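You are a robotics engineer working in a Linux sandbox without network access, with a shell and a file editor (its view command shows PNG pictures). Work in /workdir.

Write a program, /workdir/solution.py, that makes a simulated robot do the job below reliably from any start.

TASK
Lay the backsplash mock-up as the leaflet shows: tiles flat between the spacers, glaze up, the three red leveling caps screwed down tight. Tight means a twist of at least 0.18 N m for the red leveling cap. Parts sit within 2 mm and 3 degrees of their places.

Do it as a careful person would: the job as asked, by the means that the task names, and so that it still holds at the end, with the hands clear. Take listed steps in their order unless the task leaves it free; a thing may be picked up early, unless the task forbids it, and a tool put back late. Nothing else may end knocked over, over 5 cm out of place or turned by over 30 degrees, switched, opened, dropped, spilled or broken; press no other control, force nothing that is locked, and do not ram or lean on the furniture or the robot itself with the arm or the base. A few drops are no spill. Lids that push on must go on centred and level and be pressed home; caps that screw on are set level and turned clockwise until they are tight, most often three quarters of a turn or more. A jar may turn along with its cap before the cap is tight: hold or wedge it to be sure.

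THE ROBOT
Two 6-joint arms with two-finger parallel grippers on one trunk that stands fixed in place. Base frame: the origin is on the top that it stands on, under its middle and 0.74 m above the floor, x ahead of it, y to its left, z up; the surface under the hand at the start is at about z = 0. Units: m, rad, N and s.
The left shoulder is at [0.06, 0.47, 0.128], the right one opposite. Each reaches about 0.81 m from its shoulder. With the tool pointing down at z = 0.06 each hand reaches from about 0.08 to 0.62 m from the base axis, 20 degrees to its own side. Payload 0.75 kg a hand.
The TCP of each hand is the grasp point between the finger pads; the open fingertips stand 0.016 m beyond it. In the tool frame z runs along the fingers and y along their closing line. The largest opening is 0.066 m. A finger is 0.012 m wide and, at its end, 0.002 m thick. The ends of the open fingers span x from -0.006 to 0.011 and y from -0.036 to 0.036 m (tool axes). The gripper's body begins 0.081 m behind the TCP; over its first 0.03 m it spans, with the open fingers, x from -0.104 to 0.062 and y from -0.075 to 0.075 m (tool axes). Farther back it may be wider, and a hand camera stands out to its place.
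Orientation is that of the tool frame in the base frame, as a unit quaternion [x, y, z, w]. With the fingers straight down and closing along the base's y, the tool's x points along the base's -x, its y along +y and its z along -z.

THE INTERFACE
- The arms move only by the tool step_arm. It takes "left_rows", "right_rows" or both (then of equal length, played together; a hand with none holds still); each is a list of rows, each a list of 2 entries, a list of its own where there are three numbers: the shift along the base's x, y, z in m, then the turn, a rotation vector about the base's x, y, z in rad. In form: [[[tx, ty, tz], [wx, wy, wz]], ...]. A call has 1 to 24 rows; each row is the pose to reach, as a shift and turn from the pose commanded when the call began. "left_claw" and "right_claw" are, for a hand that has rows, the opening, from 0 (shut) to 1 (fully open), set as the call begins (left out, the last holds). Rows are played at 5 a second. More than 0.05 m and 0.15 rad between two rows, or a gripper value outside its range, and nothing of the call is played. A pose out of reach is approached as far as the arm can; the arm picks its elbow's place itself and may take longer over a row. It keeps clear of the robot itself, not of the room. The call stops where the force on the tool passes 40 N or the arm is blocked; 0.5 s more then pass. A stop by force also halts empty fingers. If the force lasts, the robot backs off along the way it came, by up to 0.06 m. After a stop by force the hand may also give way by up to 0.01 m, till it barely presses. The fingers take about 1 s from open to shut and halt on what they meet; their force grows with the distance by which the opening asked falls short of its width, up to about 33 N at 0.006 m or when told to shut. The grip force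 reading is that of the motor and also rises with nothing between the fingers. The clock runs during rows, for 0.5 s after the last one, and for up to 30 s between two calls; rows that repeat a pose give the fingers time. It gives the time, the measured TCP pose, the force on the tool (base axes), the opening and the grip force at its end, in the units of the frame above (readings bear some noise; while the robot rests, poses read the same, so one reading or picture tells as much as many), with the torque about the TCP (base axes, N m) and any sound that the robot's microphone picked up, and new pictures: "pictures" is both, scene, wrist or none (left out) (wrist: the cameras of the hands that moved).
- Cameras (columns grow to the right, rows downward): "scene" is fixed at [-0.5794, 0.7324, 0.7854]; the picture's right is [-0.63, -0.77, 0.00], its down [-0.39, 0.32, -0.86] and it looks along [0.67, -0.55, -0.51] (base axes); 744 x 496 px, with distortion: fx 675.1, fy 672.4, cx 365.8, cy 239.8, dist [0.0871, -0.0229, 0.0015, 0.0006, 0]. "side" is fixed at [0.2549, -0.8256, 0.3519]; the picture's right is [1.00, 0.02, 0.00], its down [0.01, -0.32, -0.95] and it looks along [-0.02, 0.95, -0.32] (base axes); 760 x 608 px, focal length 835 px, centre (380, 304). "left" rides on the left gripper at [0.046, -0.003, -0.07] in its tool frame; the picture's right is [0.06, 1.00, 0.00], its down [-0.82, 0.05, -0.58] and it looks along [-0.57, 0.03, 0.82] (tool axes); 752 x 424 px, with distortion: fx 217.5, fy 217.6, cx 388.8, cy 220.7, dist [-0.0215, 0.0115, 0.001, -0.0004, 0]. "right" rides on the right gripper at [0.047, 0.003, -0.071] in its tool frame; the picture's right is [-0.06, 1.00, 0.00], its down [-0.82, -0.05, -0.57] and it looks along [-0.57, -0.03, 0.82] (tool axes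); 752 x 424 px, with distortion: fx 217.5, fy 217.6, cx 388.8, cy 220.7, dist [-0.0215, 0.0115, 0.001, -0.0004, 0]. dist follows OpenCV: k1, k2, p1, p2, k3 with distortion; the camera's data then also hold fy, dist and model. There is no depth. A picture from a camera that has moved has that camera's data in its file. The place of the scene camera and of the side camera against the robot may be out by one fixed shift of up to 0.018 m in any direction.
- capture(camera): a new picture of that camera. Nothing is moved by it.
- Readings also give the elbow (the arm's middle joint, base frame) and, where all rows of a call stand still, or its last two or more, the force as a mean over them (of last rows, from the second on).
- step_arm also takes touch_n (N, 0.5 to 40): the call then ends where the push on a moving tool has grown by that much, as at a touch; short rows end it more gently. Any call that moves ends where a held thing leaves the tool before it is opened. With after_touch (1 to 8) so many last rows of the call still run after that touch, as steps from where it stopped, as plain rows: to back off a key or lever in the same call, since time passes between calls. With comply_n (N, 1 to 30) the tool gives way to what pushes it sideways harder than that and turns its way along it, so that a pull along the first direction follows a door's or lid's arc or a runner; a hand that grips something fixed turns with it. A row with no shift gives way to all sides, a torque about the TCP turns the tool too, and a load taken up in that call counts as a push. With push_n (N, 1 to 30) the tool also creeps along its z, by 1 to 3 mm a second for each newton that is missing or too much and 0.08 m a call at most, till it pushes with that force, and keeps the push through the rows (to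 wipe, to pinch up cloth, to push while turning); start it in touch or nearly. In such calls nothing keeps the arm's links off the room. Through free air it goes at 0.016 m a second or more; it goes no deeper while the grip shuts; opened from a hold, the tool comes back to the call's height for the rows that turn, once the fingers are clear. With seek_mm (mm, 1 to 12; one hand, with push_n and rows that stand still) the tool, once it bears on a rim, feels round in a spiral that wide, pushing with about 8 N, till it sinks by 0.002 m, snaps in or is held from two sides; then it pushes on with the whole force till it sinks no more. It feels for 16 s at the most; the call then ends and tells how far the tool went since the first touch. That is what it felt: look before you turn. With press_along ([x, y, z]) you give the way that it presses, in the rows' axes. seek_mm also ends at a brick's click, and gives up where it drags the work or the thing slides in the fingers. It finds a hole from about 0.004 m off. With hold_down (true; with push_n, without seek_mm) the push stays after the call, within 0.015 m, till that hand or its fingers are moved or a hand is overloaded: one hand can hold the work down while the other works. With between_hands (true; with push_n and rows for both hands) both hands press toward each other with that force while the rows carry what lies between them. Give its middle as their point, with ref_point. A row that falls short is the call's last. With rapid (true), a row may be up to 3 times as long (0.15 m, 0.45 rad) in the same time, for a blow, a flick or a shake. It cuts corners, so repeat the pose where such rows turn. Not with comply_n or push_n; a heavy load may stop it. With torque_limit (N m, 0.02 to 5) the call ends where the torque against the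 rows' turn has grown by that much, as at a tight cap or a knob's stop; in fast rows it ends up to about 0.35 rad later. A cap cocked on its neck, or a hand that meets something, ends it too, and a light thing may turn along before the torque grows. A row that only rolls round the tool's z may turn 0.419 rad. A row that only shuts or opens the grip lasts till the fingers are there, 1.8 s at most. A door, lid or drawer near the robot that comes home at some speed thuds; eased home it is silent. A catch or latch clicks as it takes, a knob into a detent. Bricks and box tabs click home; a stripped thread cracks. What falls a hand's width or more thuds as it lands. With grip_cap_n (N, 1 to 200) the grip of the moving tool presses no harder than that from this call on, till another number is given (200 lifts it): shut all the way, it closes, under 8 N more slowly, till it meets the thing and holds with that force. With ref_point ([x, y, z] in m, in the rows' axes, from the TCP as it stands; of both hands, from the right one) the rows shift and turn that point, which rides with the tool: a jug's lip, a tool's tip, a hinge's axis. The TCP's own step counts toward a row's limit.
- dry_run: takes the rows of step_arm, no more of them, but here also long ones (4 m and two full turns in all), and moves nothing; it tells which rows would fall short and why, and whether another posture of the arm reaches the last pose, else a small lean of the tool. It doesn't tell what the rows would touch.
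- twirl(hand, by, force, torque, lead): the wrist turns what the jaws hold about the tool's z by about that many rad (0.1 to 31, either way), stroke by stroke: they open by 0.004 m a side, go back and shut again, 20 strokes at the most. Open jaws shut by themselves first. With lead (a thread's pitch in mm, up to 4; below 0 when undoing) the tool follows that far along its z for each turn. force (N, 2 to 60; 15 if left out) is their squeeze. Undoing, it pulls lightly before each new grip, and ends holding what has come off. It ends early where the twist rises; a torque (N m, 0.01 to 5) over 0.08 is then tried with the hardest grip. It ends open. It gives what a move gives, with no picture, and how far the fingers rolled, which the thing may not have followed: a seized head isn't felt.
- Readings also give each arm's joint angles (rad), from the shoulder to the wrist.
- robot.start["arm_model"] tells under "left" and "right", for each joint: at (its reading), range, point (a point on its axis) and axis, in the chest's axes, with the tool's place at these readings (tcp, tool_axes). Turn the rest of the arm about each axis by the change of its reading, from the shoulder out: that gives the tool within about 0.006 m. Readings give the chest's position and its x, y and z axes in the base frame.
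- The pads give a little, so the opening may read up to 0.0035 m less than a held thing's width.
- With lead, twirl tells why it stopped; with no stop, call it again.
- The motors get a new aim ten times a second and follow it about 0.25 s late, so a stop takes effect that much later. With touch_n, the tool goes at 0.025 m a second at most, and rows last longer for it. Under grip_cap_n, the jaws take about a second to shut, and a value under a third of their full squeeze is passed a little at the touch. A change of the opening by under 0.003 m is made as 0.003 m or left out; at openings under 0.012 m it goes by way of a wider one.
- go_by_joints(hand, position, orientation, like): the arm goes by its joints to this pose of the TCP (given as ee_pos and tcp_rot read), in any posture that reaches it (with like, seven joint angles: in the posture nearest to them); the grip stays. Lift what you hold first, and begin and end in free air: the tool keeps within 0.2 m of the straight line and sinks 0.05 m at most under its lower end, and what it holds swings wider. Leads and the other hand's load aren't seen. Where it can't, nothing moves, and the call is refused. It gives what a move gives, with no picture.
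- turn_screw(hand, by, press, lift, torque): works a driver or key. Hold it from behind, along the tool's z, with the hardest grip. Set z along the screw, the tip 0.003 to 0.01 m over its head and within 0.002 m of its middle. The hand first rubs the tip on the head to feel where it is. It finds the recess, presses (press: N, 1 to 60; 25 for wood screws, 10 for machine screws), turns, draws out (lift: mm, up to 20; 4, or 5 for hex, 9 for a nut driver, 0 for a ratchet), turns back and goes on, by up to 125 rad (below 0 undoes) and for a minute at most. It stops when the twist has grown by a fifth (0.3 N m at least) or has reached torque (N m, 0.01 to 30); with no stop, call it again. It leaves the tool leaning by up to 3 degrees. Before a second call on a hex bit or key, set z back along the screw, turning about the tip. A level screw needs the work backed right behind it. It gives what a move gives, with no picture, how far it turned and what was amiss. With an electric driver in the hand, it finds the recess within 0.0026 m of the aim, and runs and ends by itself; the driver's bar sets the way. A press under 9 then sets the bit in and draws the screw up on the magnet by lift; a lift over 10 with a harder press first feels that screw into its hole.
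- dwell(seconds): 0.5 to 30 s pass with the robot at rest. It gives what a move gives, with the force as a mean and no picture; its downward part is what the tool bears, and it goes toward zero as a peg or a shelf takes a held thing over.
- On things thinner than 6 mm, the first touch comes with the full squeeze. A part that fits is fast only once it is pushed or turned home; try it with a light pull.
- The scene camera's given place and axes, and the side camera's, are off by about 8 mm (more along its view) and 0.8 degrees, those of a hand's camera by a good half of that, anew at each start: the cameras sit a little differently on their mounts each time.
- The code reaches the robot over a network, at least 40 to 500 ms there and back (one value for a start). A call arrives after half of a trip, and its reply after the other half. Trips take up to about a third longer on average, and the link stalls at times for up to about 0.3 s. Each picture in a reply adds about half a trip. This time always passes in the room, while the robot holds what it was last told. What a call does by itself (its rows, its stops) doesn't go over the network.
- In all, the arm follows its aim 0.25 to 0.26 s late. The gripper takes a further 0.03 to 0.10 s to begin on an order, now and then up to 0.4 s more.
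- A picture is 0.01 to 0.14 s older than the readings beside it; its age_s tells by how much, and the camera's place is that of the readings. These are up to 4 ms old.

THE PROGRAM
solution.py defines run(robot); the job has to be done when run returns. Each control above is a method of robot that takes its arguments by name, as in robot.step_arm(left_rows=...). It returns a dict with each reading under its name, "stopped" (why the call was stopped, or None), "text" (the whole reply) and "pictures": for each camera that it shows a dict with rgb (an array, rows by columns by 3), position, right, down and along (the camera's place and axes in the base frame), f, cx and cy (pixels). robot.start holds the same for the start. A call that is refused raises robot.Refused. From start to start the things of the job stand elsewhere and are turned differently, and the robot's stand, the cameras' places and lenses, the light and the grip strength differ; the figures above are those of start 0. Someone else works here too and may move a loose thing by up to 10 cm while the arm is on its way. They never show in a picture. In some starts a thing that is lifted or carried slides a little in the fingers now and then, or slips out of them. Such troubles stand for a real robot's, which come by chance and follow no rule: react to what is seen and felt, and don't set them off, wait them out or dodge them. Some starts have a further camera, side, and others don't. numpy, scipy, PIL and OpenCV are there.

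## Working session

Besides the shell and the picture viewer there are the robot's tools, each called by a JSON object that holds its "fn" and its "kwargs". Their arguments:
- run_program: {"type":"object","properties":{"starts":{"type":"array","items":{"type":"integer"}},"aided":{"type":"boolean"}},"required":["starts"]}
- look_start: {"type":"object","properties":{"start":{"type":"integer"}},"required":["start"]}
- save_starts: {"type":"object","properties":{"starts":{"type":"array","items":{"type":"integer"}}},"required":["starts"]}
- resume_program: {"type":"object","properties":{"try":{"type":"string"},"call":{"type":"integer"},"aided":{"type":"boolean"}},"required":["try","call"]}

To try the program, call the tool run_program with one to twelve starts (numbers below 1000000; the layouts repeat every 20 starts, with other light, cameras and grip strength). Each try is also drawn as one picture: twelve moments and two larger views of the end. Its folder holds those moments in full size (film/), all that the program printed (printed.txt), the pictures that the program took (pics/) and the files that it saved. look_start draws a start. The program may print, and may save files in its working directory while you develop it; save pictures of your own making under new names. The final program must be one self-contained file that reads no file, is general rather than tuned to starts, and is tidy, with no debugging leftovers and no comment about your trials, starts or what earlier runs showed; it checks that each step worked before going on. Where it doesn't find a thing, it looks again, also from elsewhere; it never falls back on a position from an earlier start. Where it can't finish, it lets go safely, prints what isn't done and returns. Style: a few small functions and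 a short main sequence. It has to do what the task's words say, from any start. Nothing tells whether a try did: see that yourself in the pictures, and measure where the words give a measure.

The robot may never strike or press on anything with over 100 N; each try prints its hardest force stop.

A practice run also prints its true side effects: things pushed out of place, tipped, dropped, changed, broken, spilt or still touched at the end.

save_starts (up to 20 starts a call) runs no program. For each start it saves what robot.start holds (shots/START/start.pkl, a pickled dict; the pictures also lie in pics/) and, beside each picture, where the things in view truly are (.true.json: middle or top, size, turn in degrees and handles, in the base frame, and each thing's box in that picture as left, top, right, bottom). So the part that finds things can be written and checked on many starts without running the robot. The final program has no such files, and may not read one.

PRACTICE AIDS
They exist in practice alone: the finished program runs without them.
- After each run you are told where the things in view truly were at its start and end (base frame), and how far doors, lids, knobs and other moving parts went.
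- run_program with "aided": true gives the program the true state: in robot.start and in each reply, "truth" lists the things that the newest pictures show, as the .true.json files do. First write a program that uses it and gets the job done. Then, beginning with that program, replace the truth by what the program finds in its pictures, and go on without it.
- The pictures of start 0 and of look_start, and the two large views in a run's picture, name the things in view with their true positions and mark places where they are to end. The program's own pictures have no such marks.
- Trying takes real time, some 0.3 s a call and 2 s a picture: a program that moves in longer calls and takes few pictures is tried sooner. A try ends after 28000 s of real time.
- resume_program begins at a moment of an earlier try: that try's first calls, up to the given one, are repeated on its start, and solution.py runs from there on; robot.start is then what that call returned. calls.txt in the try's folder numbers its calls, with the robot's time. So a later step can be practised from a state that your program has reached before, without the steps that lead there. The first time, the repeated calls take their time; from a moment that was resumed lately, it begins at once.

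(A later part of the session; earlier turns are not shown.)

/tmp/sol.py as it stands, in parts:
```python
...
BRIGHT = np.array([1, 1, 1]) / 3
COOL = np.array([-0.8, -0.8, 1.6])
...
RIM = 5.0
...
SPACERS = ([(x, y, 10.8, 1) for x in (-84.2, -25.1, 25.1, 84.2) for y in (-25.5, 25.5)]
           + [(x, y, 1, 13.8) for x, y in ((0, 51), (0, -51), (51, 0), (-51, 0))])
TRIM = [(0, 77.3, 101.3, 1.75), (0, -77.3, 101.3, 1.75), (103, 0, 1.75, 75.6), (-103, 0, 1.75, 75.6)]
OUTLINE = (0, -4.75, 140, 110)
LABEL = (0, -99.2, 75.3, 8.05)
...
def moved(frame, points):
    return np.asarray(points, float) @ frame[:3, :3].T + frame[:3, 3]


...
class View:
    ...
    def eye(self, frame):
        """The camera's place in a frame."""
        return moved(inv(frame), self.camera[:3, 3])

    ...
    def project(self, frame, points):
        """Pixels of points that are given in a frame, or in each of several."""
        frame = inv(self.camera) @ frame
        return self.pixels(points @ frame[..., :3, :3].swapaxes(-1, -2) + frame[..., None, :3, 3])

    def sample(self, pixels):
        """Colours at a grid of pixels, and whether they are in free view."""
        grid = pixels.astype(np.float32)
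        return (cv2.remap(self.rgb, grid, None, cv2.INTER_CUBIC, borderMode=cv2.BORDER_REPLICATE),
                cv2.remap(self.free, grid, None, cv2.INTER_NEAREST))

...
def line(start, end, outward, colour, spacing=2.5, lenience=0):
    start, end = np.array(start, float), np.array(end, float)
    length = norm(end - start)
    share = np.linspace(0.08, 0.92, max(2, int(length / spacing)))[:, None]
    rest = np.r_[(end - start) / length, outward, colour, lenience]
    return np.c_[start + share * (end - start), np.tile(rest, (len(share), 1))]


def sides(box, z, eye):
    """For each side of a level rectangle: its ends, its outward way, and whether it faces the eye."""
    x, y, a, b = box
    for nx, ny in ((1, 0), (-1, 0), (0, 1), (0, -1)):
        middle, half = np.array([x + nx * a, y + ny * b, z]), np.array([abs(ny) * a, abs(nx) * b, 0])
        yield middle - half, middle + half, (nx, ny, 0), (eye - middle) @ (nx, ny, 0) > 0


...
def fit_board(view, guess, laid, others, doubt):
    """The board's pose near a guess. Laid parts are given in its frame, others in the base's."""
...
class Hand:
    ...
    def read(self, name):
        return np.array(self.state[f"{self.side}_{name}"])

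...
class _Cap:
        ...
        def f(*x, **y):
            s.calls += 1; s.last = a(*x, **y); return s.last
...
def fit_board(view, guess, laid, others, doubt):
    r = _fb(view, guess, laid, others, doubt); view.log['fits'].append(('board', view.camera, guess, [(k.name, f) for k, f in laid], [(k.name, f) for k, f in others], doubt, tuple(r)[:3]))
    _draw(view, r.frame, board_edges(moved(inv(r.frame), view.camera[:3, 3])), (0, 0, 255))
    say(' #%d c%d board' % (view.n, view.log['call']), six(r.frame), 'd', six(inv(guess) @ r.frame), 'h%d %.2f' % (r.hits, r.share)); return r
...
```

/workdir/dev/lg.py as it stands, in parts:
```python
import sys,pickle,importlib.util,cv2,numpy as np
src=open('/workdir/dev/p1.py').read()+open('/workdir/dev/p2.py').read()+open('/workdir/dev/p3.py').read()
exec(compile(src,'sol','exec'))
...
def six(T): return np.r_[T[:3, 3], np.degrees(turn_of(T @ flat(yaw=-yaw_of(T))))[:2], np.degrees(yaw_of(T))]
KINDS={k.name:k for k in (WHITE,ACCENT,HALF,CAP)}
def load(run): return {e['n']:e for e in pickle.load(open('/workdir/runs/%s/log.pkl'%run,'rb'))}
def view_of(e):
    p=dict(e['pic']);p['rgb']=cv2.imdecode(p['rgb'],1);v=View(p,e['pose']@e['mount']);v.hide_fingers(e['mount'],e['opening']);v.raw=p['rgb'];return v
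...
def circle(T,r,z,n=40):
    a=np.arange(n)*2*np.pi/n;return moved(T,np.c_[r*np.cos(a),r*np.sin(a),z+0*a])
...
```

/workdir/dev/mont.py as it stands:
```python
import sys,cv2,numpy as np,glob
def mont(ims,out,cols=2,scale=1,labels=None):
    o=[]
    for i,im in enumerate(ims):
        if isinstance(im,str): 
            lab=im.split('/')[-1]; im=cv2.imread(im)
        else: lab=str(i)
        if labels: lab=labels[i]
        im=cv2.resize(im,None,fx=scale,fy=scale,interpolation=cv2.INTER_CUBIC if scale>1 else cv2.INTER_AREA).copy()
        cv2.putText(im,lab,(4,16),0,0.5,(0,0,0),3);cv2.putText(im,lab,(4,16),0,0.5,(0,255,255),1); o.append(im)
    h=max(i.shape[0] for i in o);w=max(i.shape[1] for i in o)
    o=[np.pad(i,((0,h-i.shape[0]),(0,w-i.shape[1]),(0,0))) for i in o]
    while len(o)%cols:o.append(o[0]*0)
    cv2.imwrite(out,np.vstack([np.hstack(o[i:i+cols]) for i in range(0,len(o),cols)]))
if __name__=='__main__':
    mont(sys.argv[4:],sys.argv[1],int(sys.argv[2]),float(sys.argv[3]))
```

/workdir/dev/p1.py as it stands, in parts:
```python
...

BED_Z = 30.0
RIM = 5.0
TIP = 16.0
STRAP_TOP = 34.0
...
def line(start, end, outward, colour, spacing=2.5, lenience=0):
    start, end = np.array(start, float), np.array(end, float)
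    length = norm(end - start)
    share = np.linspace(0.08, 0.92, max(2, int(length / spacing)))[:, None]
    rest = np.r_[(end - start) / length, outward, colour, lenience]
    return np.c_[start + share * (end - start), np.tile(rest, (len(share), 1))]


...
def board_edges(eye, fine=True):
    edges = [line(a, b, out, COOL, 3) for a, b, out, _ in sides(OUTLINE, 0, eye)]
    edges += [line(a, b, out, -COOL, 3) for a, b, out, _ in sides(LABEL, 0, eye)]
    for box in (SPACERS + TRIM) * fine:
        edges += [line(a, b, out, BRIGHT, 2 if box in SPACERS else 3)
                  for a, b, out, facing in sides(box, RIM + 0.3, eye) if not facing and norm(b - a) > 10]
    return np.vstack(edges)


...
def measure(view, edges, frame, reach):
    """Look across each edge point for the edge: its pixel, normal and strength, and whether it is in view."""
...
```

View /tmp/m.png

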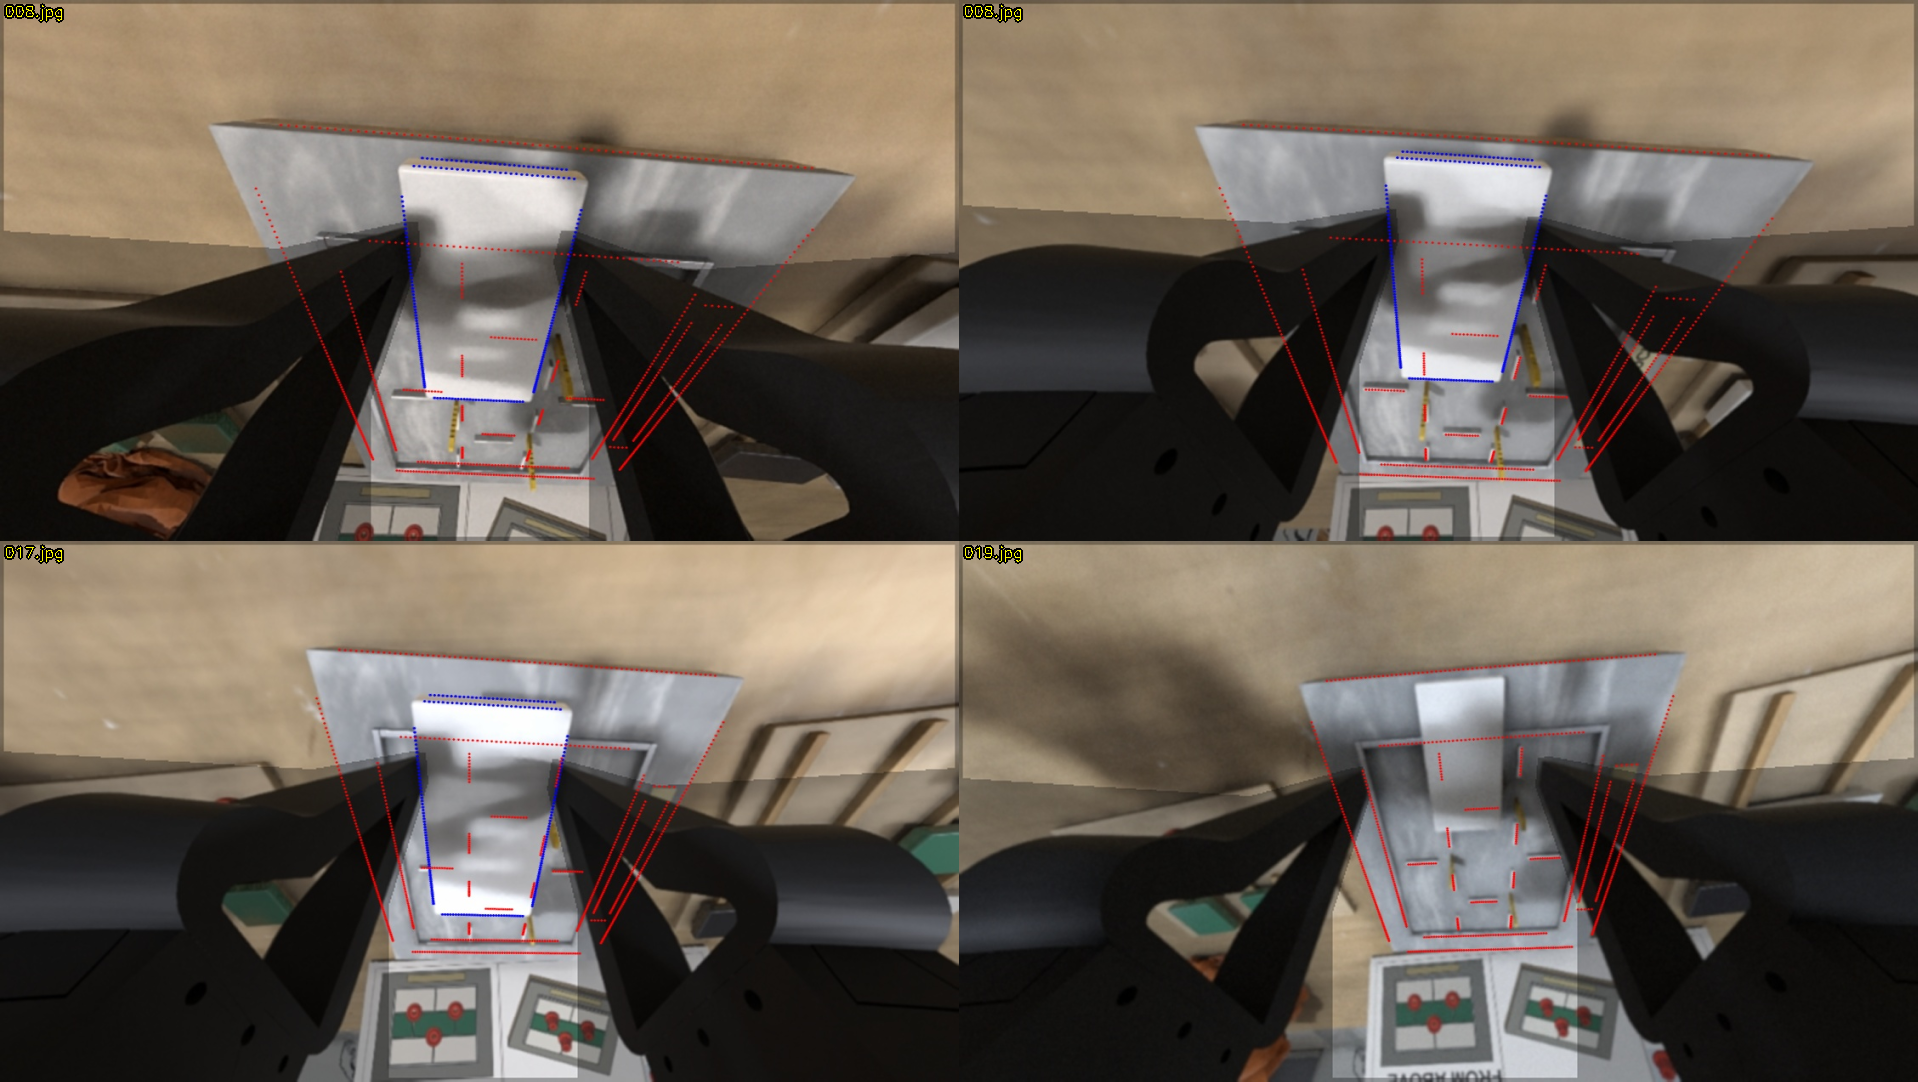

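```bash
cd /workdir; python - <<'E'
import cv2,sys
sys.path.insert(0,'dev')
from mont import mont
ims=[cv2.imread(f)[100:560,300:950] for f in ['runs/023_start32/dbg/017.jpg','runs/023_start32/dbg/019.jpg','runs/023_start32/dbg/033.jpg','runs/023_start32/dbg/046.jpg']]
mont(ims,'/tmp/m.png',2,1.5)
E
grep -n "board" runs/023_start32/say.txt | head -40
```

```text
1:[8]  #1 c5 board [333.9  -2.8  29.6   0.0  -1.6 179.0] d [ 2.1 -1.1 -0.4 -0.1  1.6  2.0] h529 0.79
2:[8]  #1 c5 board [334.1   7.0  29.4  -0.2  -1.7  -1.0] d [-2.5  1.4 -0.6 -0.1 -1.7  2.0] h366 0.51
3:[19]  #2 c10 board [320.6 -26.0  27.4  -1.8   1.6 174.0] d [-4.4 -2.4 -2.6  2.0 -1.4  0.0] h610 0.84
4:[19]  #2 c10 board [321.6 -16.0  26.8  -2.5   1.6  -5.9] d [ 4.4  3.0 -3.2 -2.6  1.4  0.1] h374 0.55
22:[63]  #8 c39 board [328.0  -3.6  29.5  -0.3   0.3 179.0] d [-0.0 -0.4 -0.5  0.3 -0.3 -1.0] h539 0.80
23:[63]  #8 c39 board [328.2   6.2  29.2  -0.6   0.2  -1.0] d [ 0.2  0.7 -0.8 -0.6  0.2 -1.0] h363 0.51
24:[69]  #9 c42 board [325.8 -20.1  30.7  -0.1  -0.0 174.2] d [-1.8 -0.1  0.7  0.1  0.0  0.2] h597 0.83
25:[69]  #9 c42 board [326.8  -9.9  30.4  -0.8   0.1  -5.7] d [ 1.8  0.8  0.4 -0.8  0.0  0.3] h368 0.55
64:[108]  #17 c66 board [324.1 -14.8  26.0  -0.2   2.1 175.2] d [ 2.2 -4.8 -4.0  0.4 -2.0  0.9] h177 0.56
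68:[111]  #18 c69 board [327.5  -9.9  27.1  -0.3  -2.1 175.6] d [-0.1 -4.8 -2.9  0.1  2.1  0.4] h201 0.64
71:[129]  #19 c82 board [329.0   2.5  31.0   0.5  -0.6 179.6] d [-0.0 -5.2  1.0 -0.5  0.6  0.6] h292 0.58
82:[147]  #23 c97 board [325.3   9.6  30.6  -0.3   0.2 179.5] d [ 2.7 -8.0  0.6  0.3 -0.2 -0.1] h84 0.30
83:[147]  #23 c97 board [325.4 -14.3  30.3   0.1   0.3 179.6] d [ 2.5 15.9  0.3 -0.1 -0.3 -0.0] h265 0.90
87:[151]  #24 c100 board [323.5 -14.4  30.0   0.0  -0.0 179.8] d [ 2.2  0.0  0.0 -0.0  0.0  0.2] h175 0.86
90:[167]  #25 c112 board [323.9 -16.9  29.9  -0.1  -0.1 179.6] d [-0.4  2.5 -0.1  0.1  0.1 -0.2] h203 0.74
92:[172]  #26 c114 board [323.8 -13.8  29.9   0.4  -0.0 179.6] d [ 0.1 -2.9 -0.1 -0.4  0.0  0.1] h313 0.83
104:[208]  #27 c140 board [ 324.1  -15.7   30.8   -0.3    0.6 -179.9] d [-0.4  1.3  0.8  0.3 -0.6  0.5] h185 0.71
106:[212]  #28 c142 board [ 325.3  -12.2   29.5    0.3   -0.5 -179.9] d [-0.4 -3.1 -0.5 -0.3  0.5  0.0] h326 0.85
131:[243]  #33 c163 board [325.5 -12.0  33.0   0.3   1.8 175.9] d [ 0.3  2.5  3.0 -0.2 -1.8  0.3] h171 0.53
135:[247]  #34 c166 board [327.3 -12.6  29.4  -0.2  -0.8 176.1] d [ 0.5  0.1 -0.6  0.2  0.8  0.3] h151 0.50
136:[247]  #34 c166 board [327.5 -14.9  28.1  -0.3  -1.4 176.1] d [ 0.1  2.3 -1.9  0.2  1.4  0.3] h150 0.50
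137:[247] TROUBLE the board is not where it was
138:[273]  #35 c181 board [328.4  -4.2  30.4  -0.6   0.2 179.5] d [-0.4  0.2  0.4  0.6 -0.2 -0.5] h588 0.84
139:[273]  #35 c181 board [328.5   5.4  30.1  -0.8   0.2  -0.5] d [ 0.5 -0.1  0.1 -0.8  0.2 -0.5] h354 0.48
140:[279]  #36 c184 board [332.9 -17.6  32.6   0.1  -1.6 174.7] d [ 3.0  1.8  2.6 -0.2  1.6 -2.3] h624 0.86
141:[279]  #36 c184 board [333.8  -7.6  32.5  -0.4  -1.5  -5.3] d [-2.6 -1.3  2.5 -0.3 -1.6 -2.3] h370 0.52
175:[321]  #44 c211 board [326.1 -13.0  29.8  -0.1  -0.3 175.9] d [ 1.6 -5.0 -0.2  0.0  0.3  1.1] h194 0.60
179:[325]  #45 c214 board [325.4 -11.0  30.2  -0.0  -0.2 176.2] d [ 0.4 -1.8  0.2  0.0  0.2  0.3] h181 0.58
181:[339]  #46 c223 board [ 329.3    3.9   30.4    0.2   -0.3 -179.9] d [-0.2 -6.0  0.4 -0.2  0.3  0.5] h315 0.60
192:[356]  #50 c238 board [ 325.2   -0.3   29.6    0.1    0.1 -179.9] d [ 3.5  3.8 -0.4 -0.1 -0.1  0.0] h275 0.74
196:[359]  #51 c240 board [ 324.7    0.1   30.2   -0.0   -0.0 -179.6] d [ 0.6 -0.5  0.2  0.0  0.0  0.3] h246 0.72
199:[374]  #52 c251 board [ 327.1   -3.3   30.0    0.1   -0.2 -180.0] d [-2.4  3.5  0.0 -0.1  0.2 -0.4] h481 0.91
201:[379]  #53 c253 board [ 324.8   -0.8   29.4   -0.1    0.4 -179.8] d [ 2.0 -2.6 -0.6  0.1 -0.4  0.2] h338 0.67
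213:[407]  #54 c273 board [ 326.9   -3.3   30.0    0.0   -0.4 -179.9] d [-1.6  2.6  0.0 -0.0  0.4 -0.2] h466 0.92
215:[412]  #55 c275 board [ 324.9   -0.9   29.6   -0.0    0.5 -179.8] d [ 1.5 -2.4 -0.4  0.0 -0.5  0.1] h369 0.72
234:[446]  #60 c298 board [329.1  -2.4  30.4  -0.6  -0.1 179.4] d [-1.1 -1.6  0.4  0.6  0.1 -0.6] h580 0.81
235:[446]  #60 c298 board [329.1   6.9  30.1  -0.3  -0.2  -0.6] d [ 1.1  1.4  0.1 -0.3 -0.2 -0.6] h349 0.47
236:[454]  #61 c302 board [326.2 -17.2  28.7  -0.2   0.3 174.4] d [-2.3  1.0 -1.3  0.2 -0.3  0.4] h607 0.83
237:[454]  #61 c302 board [327.0  -7.8  28.6  -0.2   0.3  -5.7] d [ 2.2 -1.0 -1.4 -0.2  0.3  0.3] h351 0.49
255:[494]  #69 c327 board [327.6 -15.7  31.5  -0.1   0.1 175.5] d [-0.2 -0.8  1.5  0.1 -0.1  1.1] h266 0.88
```

View /tmp/m.png

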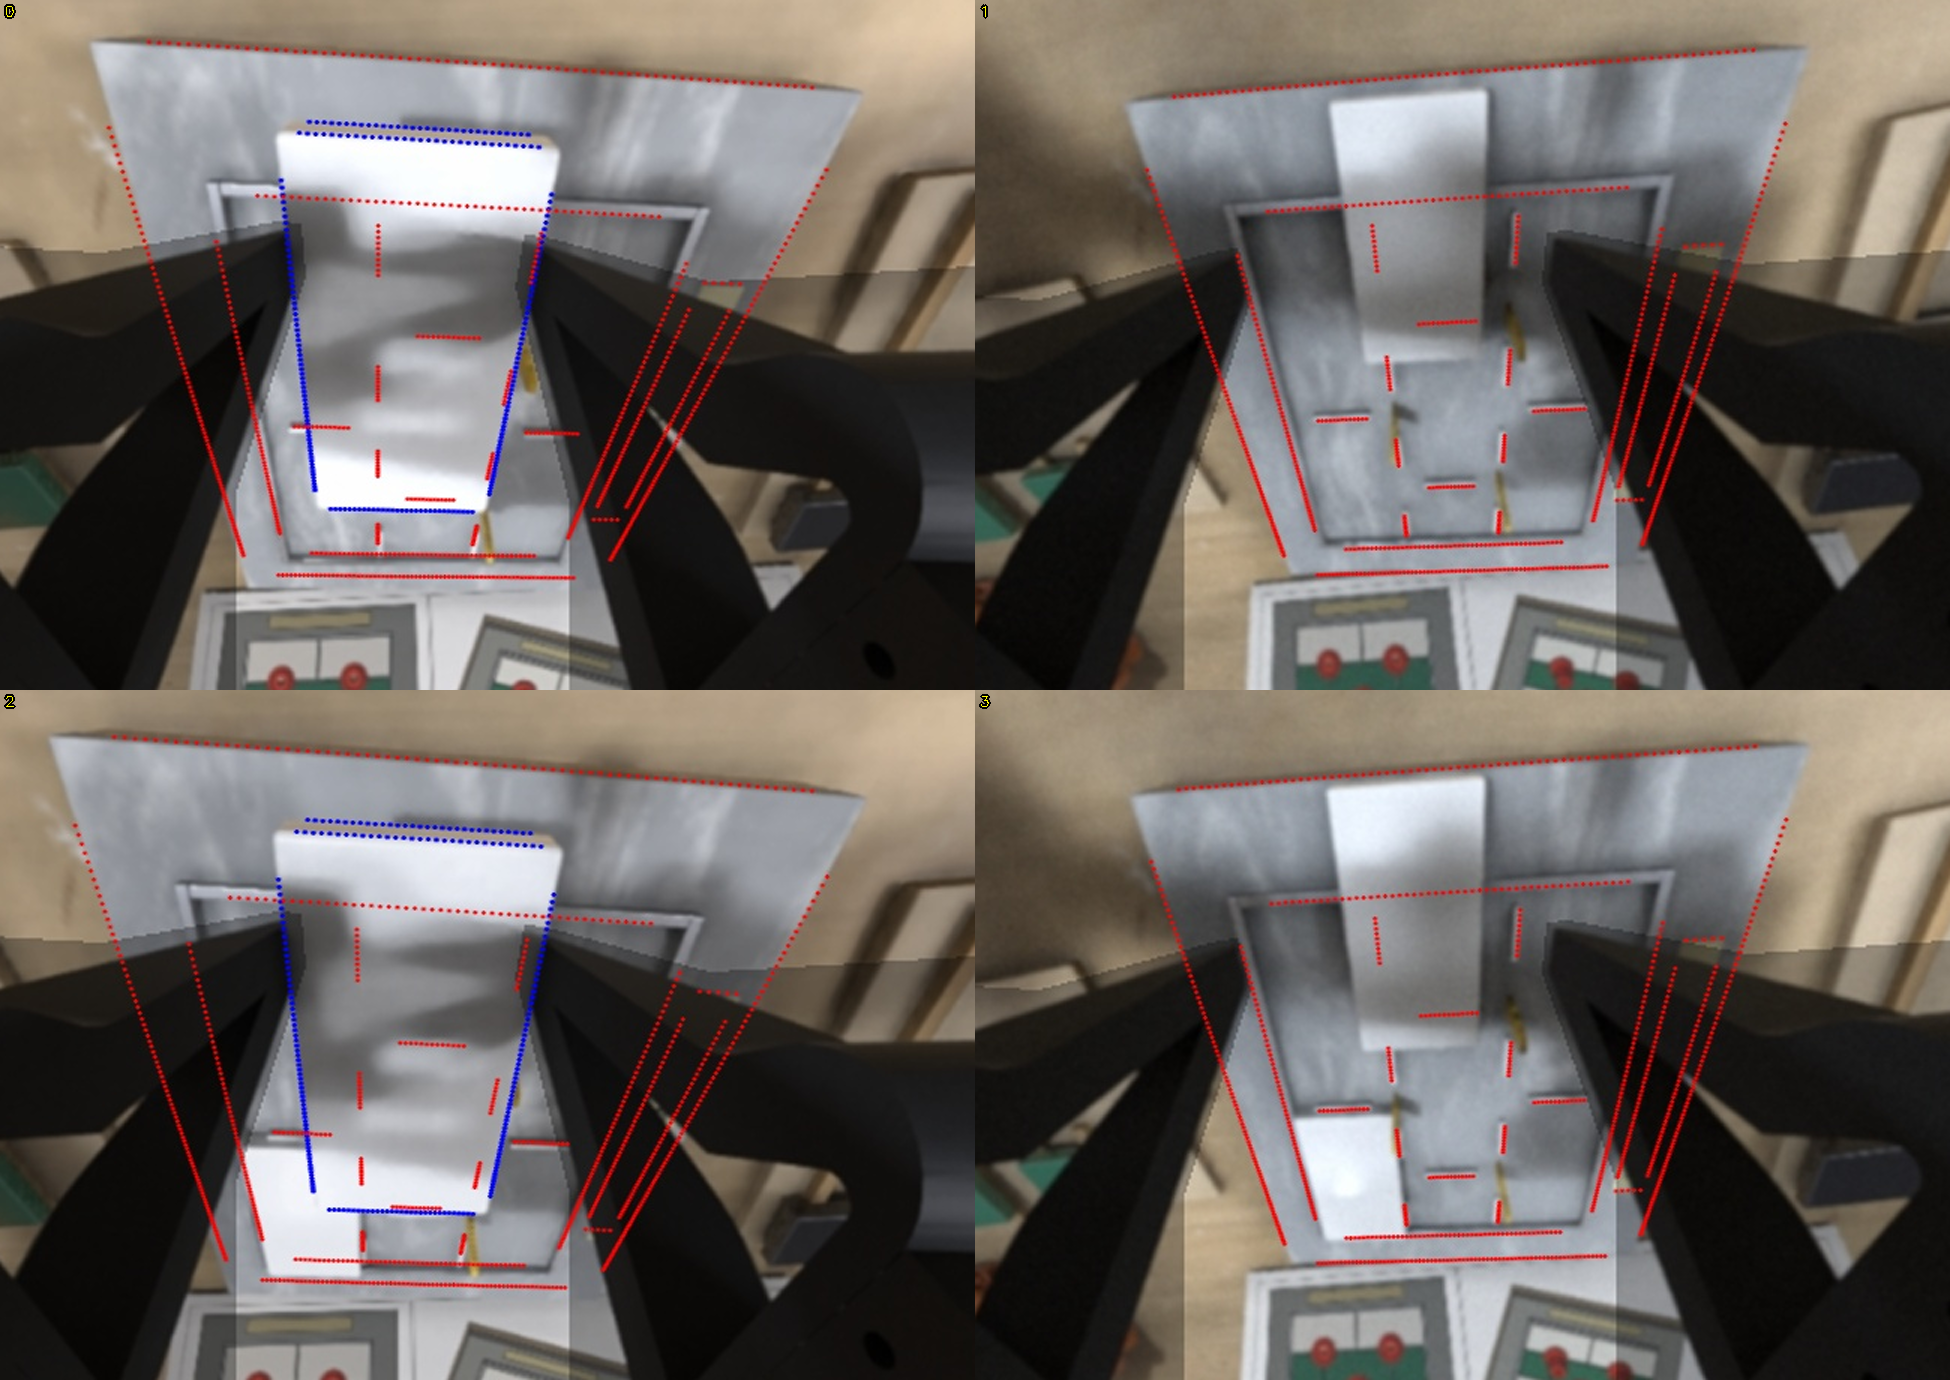

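```bash
cd /workdir; python - <<'E'
exec(open('/workdir/dev/lg.py').read())
ims=[]
for r,n in (('022_start38',8),('023_start22',8),('023_start25',8),('023_start32',17),('023_start32',33),('022_start38',24)):
    e=load(r)[n]; v=view_of(e); f=[f for f in e['fits'] if f[0]=='board'][0]; v.camera=f[1]
    print(r,n,v.eye(f[6][0]), v.eye(f[2]))
    ims.append(cv2.resize(v.raw[60:200,140:700,::-1],None,fx=3,fy=3,interpolation=cv2.INTER_CUBIC))
mont(ims[:4],'/tmp/m.png',1,1)
E
```

```text
022_start38 8 [156.0  15.4 104.4] [155.2  11.5 101.5]
023_start22 8 [152.7  14.3 107.6] [153.2  15.4 107.4]
023_start25 8 [158.6  17.9 101.1] [158.1  14.8  97.8]
023_start32 17 [158.9  18.4 153.1] [155.3  15.1 154.8]
023_start32 33 [159.4  10.8 144.7] [154.8  14.6 152.7]
022_start38 24 [157.7   4.5 104.9] [156.6  11.1 100.6]
```

View /tmp/m.png

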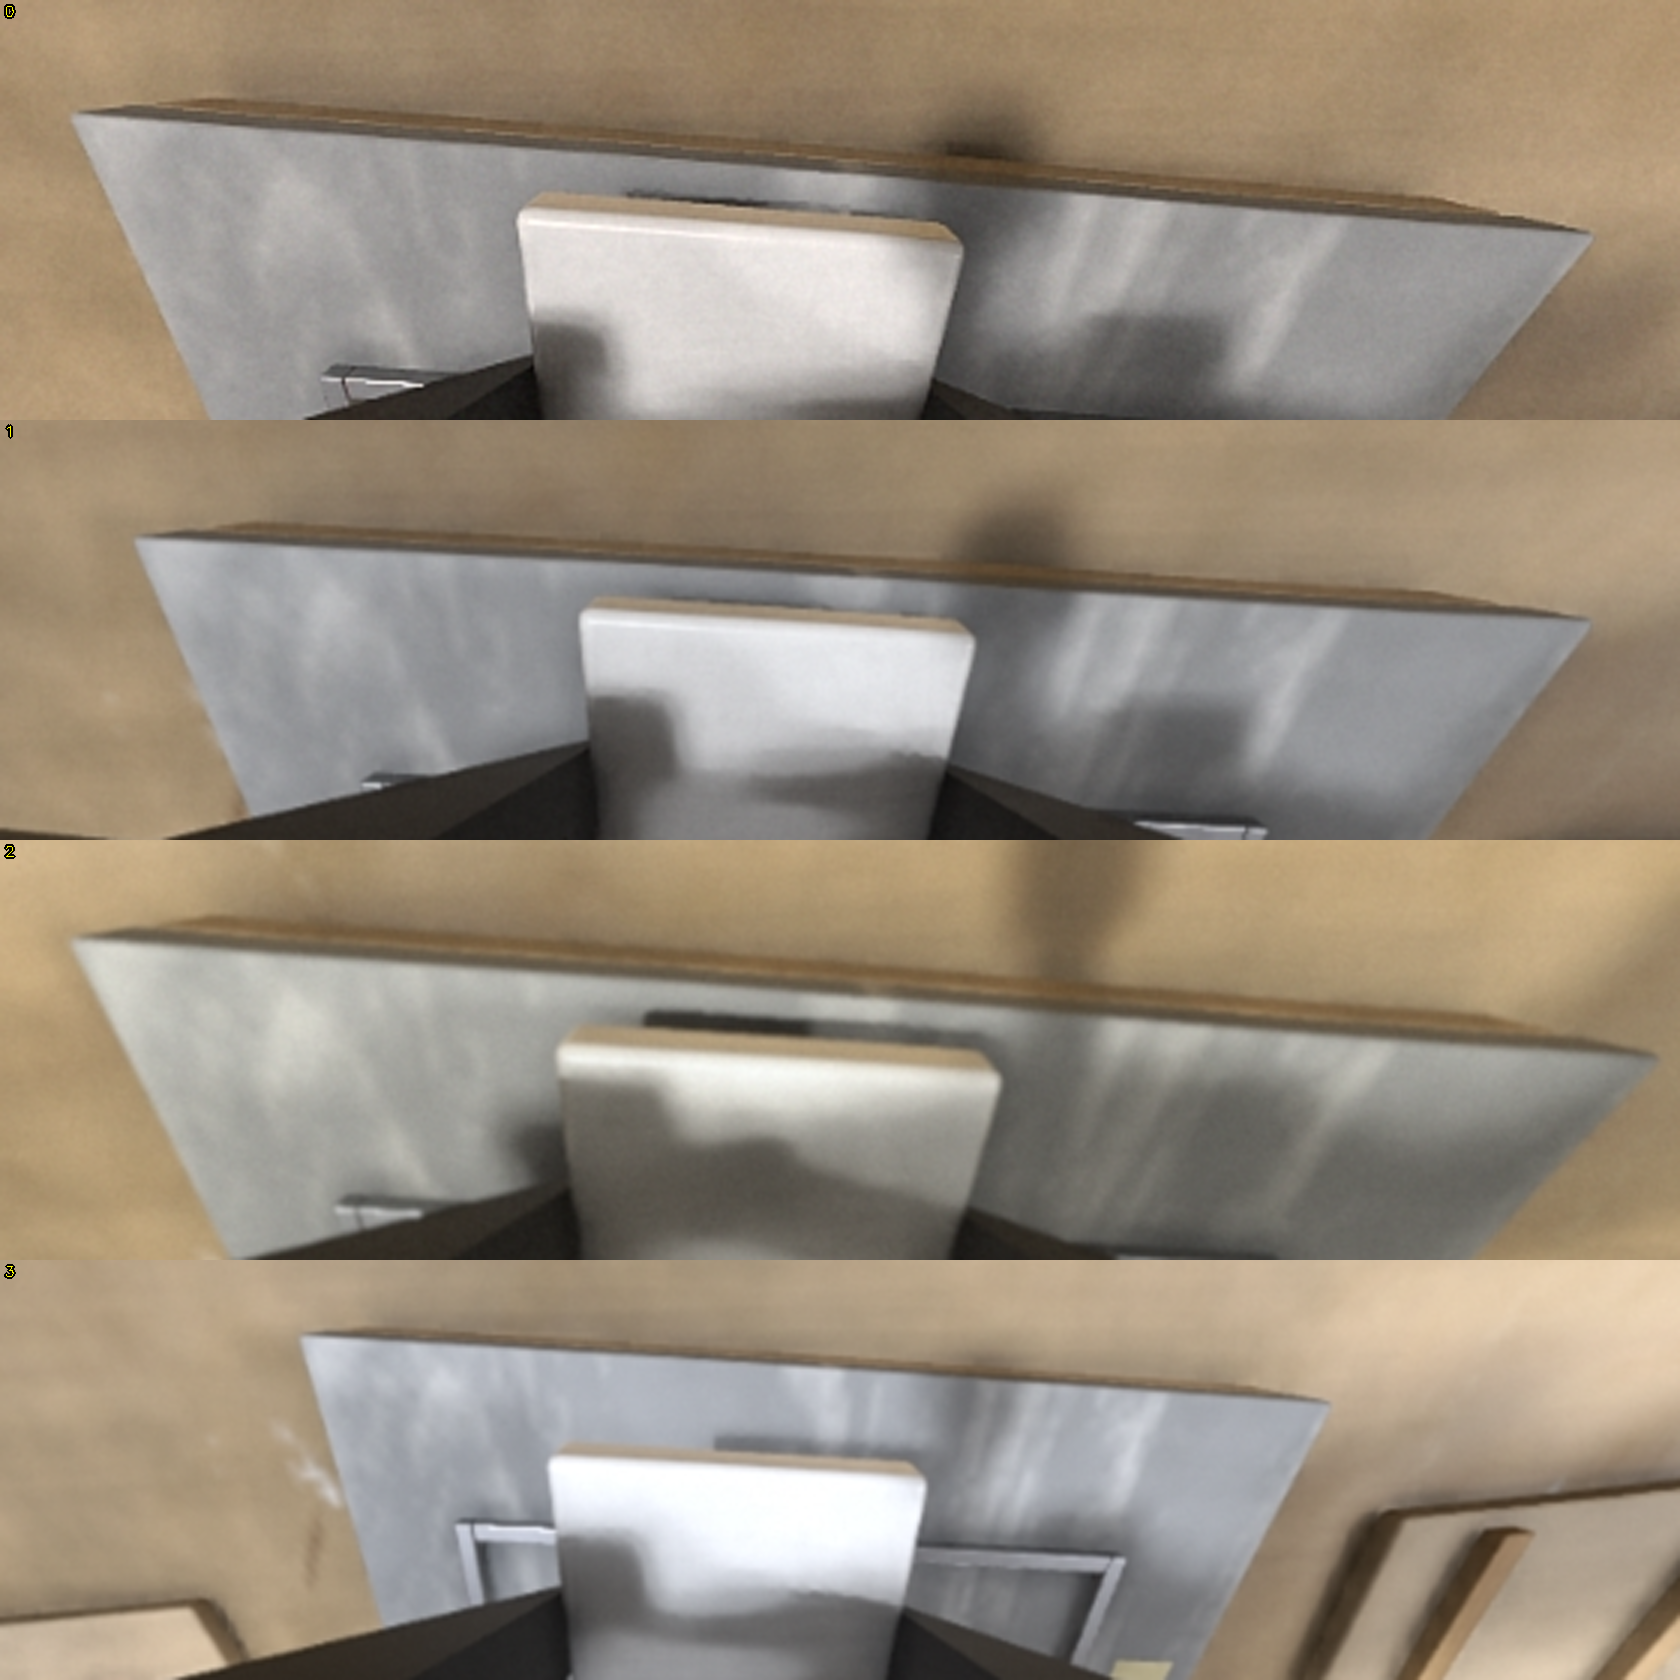

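```bash
cd /workdir; cat > dev/side.py <<'E'
exec(open('/workdir/dev/lg.py').read())
import glob,os
_be=board_edges
def board_edges(eye,fine=True):
    edges = [line(a, b, out, BRIGHT if facing else COOL, 3) for a, b, out, facing in sides(OUTLINE, 0, eye)]
    edges += [line(a, b, out, -COOL, 3) for a, b, out, _ in sides(LABEL, 0, eye)]
    for box in (SPACERS + TRIM) * fine:
        edges += [line(a, b, out, BRIGHT, 2 if box in SPACERS else 3)
                  for a, b, out, facing in sides(box, RIM + 0.3, eye) if not facing and norm(b - a) > 10]
    return np.vstack(edges)
cnt=0
for r in sorted(glob.glob('/workdir/runs/02[23]*')):
    L=load(os.path.basename(r));k=0
    for n,e in L.items():
        F=[f for f in e['fits'] if f[0]=='board']
        if not F or F[0][5][3]==8: continue
        f=F[0];eye=moved(inv(f[6][0]),f[1][:3,3])
        fac=[(a,b,out) for a,b,out,fa in sides(OUTLINE,0,eye) if (eye-a)@out>14]
        if not fac or k>=2: continue
        v=view_of(e);v.camera=f[1];laid=[(KINDS[k_],x) for k_,x in f[3]];oth=[(KINDS[k_],x) for k_,x in f[4]]
        res=fit_board(v,f[2],laid,oth,f[5]);k+=1
        a,b,out=fac[0];zs=np.arange(6,-34,-1.)
        pts=np.linspace(a,b,40)[4:-4][:,None]+zs[None,:,None]*np.array([0,0,1.])
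        col,free=v.sample(v.project(res.frame,pts.reshape(-1,3)).reshape(32,-1,2))
        ok=free.min(1)>0
        if ok.sum()<10: continue
        col=np.median(col[ok],0);dc=-np.gradient(col@COOL);db=-np.gradient(col@BRIGHT)
        print(r[14:],n,eye,'out',out,'old %d %.2f new %d %.2f'%(*f[6][1:3],res.hits,res.share),six(inv(f[6][0])@res.frame),'cool at',zs[dc.argmax()],'bright at',zs[db.argmax()],'%.1f %.1f'%(dc.max(),db.max()),flush=True)
E
python dev/side.py
```

```text
022_start27 7 [156.8  18.3 144.7] out (1, 0, 0) old 239 0.71 new 261 0.78 [-0.7  0.1 -0.1 -0.0 -0.1 -0.0] cool at -5.0 bright at 2.0 3.7 8.7
022_start27 8 [160.4  10.4 104.1] out (1, 0, 0) old 207 0.66 new 209 0.67 [-0.0 -0.0 -0.0  0.0 -0.0 -0.0] cool at 0.0 bright at 0.0 5.5 17.3
022_start36 62 [-160.7  -72.4  107.7] out (-1, 0, 0) old 262 0.65 new 279 0.69 [ 0.1 -0.0 -0.0  0.0 -0.0  0.0] cool at -9.0 bright at 0.0 4.1 13.8
022_start36 63 [-156.0  -56.2  174.2] out (-1, 0, 0) old 498 0.82 new 510 0.84 [ 0.6 -0.0 -0.3  0.0  0.0 -0.0] cool at 6.0 bright at 0.0 2.7 5.0
022_start38 8 [156.0  15.4 104.4] out (1, 0, 0) old 188 0.57 new 201 0.63 [-1.0  3.5  4.9  0.3  0.7 -0.1] cool at -11.0 bright at 0.0 4.2 14.1
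022_start38 24 [157.7   4.5 104.9] out (1, 0, 0) old 190 0.55 new 207 0.61 [-1.0 -5.0  5.6  0.5  0.5 -0.2] cool at -10.0 bright at 0.0 4.3 16.4
023_start22 22 [154.9  19.5 107.6] out (1, 0, 0) old 183 0.63 new 191 0.65 [-1.5 -0.2 -0.5  0.1 -0.2 -0.0] cool at -8.0 bright at 0.0 3.4 12.7
023_start25 8 [158.6  17.9 101.1] out (1, 0, 0) old 183 0.55 new 188 0.57 [-1.1  3.9  5.1  0.3  0.7 -0.1] cool at -9.0 bright at 0.0 3.8 13.1
023_start28 8 [154.6 -56.4 102.1] out (1, 0, 0) old 291 0.76 new 305 0.80 [-1.5 -0.0 -0.2 -0.1 -0.1  0.0] cool at -11.0 bright at 1.0 4.5 10.6
023_start28 25 [155.7 -55.3 146.5] out (1, 0, 0) old 236 0.72 new 261 0.79 [-0.9 -0.1 -0.2  0.1 -0.1  0.0] cool at -9.0 bright at 0.0 3.5 7.4
023_start30 70 [-156.4    8.2  142.1] out (-1, 0, 0) old 252 0.66 new 272 0.71 [ 0.8 -0.0 -0.2  0.1  0.1  0.1] cool at -10.0 bright at 1.0 3.9 9.5
023_start30 71 [-155.0    5.9  105.9] out (-1, 0, 0) old 285 0.66 new 317 0.74 [ 1.4 -0.0 -0.3  0.1  0.2  0.1] cool at -5.0 bright at 0.0 4.1 12.0
023_start32 17 [158.9  18.4 153.1] out (1, 0, 0) old 177 0.56 new 179 0.56 [-0.7 -0.2 -0.6 -0.1  0.1  0.0] cool at -3.0 bright at 0.0 3.9 8.9
023_start32 19 [156.2   8.7 177.8] out (1, 0, 0) old 292 0.58 new 302 0.60 [-0.5 -0.1 -0.2  0.1 -0.0 -0.0] cool at -9.0 bright at 4.0 2.9 3.7
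023_start39 85 [-164.9  -71.2  154.5] out (-1, 0, 0) old 314 0.85 new 312 0.84 [ 1.8 -0.1 -0.5 -0.0  0.2 -0.0] cool at -12.0 bright at -4.0 3.5 2.5
023_start39 86 [-163.6  -75.7  114.5] out (-1, 0, 0) old 324 0.84 new 318 0.82 [ 2.1  0.0 -0.2 -0.1  0.3 -0.1] cool at -11.0 bright at -2.0 4.3 3.2
```

```bash
cd /workdir; python - <<'E'
import re
s=open('dev/p1.py').read()
old='''    edges = [line(a, b, out, COOL, 3) for a, b, out, _ in sides(OUTLINE, 0, eye)]
    edges += [line(a, b, out, -COOL, 3) for a, b, out, _ in sides(LABEL, 0, eye)]
'''
new='''    edges = [line(a, b, out, -COOL, 3) for a, b, out, _ in sides(LABEL, 0, eye)]
    for a, b, out, facing in sides(OUTLINE, 0, eye):
        grey_side = np.array([0, 0, BACKER * facing])
        edges += [line(a - grey_side, b - grey_side, out, COOL, 3)] + [line(a, b, out, BRIGHT, 3)] * int((eye - a) @ out > 10)
'''
assert old in s
s=s.replace(old,new).replace("BED_Z = 30.0\n","BED_Z = 30.0\nBACKER = 12.0\n")
old='''    share = np.linspace(0.08, 0.92, max(2, int(length / spacing)))[:, None]
'''
new='''    margin = min(0.08, 8 / length)
    share = np.linspace(margin, 1 - margin, max(2, int(length / spacing)))[:, None]
'''
assert old in s
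s=s.replace(old,new)
open('dev/p1.py','w').write(s)
E
cat > dev/side2.py <<'E'
exec(open('/workdir/dev/lg.py').read())
ims=[]
_fit=fit
def fit(shots,*a,**k):
    global last; last=shots; return _fit(shots,*a,**k)
for r,n in [(a.split(':')[0],int(a.split(':')[1])) for a in sys.argv[1:]]:
    e=load(r)[n]; v=view_of(e); f=[f for f in e['fits'] if f[0]=='board'][0]; v.camera=f[1]
    laid=[(KINDS[k_],x) for k_,x in f[3]];oth=[(KINDS[k_],x) for k_,x in f[4]]
    res=fit_board(v,f[2],laid,oth,f[5]);ed=last[0][1]
    print(r,n,'old',six(inv(f[2])@f[6][0]),'%d %.2f'%f[6][1:3],'new',six(inv(f[2])@res.frame),'%d %.2f'%res[1:3])
    t,nm,st,fr=measure(v,ed,res.frame,1.5);px=v.project(res.frame,ed[:,:3]);miss=((px-t)*nm).sum(1)
    sc=2.5;im=cv2.resize(v.raw[:,:,::-1],None,fx=sc,fy=sc,interpolation=cv2.INTER_CUBIC)
    for u,m,s_,f_ in zip(px,miss,st,fr):
        if f_: cv2.circle(im,tuple(np.round(((u+.5)*sc-.5)*16).astype(int)),18,(0,200,0) if abs(m)<.8 and s_>6 else (0,255,255) if abs(m)<.8 and s_>3 else (0,0,255),-1,cv2.LINE_AA,4)
    ims.append(im[200:980,460:1500])
mont(ims,'/tmp/m.png',2,0.95)
E
python dev/side2.py 022_start38:8 023_start32:17 023_start32:19 023_start32:33
```

```text
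022_start38 8 old [ 0.4 -4.4 -4.5 -0.1 -0.6  0.1] 188 0.57 new [-0.7 -0.9  0.4  0.2  0.0  0.1] 281 0.70
023_start32 17 old [ 2.2 -4.8 -4.0  0.4 -2.0  0.9] 177 0.56 new [ 1.2 -5.4 -1.0  0.0  0.2  1.1] 269 0.67
023_start32 19 old [-0.0 -5.2  1.0 -0.5  0.6  0.6] 292 0.58 new [-0.7 -5.3  0.8 -0.4  0.7  0.6] 384 0.65
023_start32 33 old [ 0.3  2.5  3.0 -0.2 -1.8  0.3] 171 0.53 new [-1.5  4.0  0.1  1.6 -0.1  0.3] 224 0.54
```

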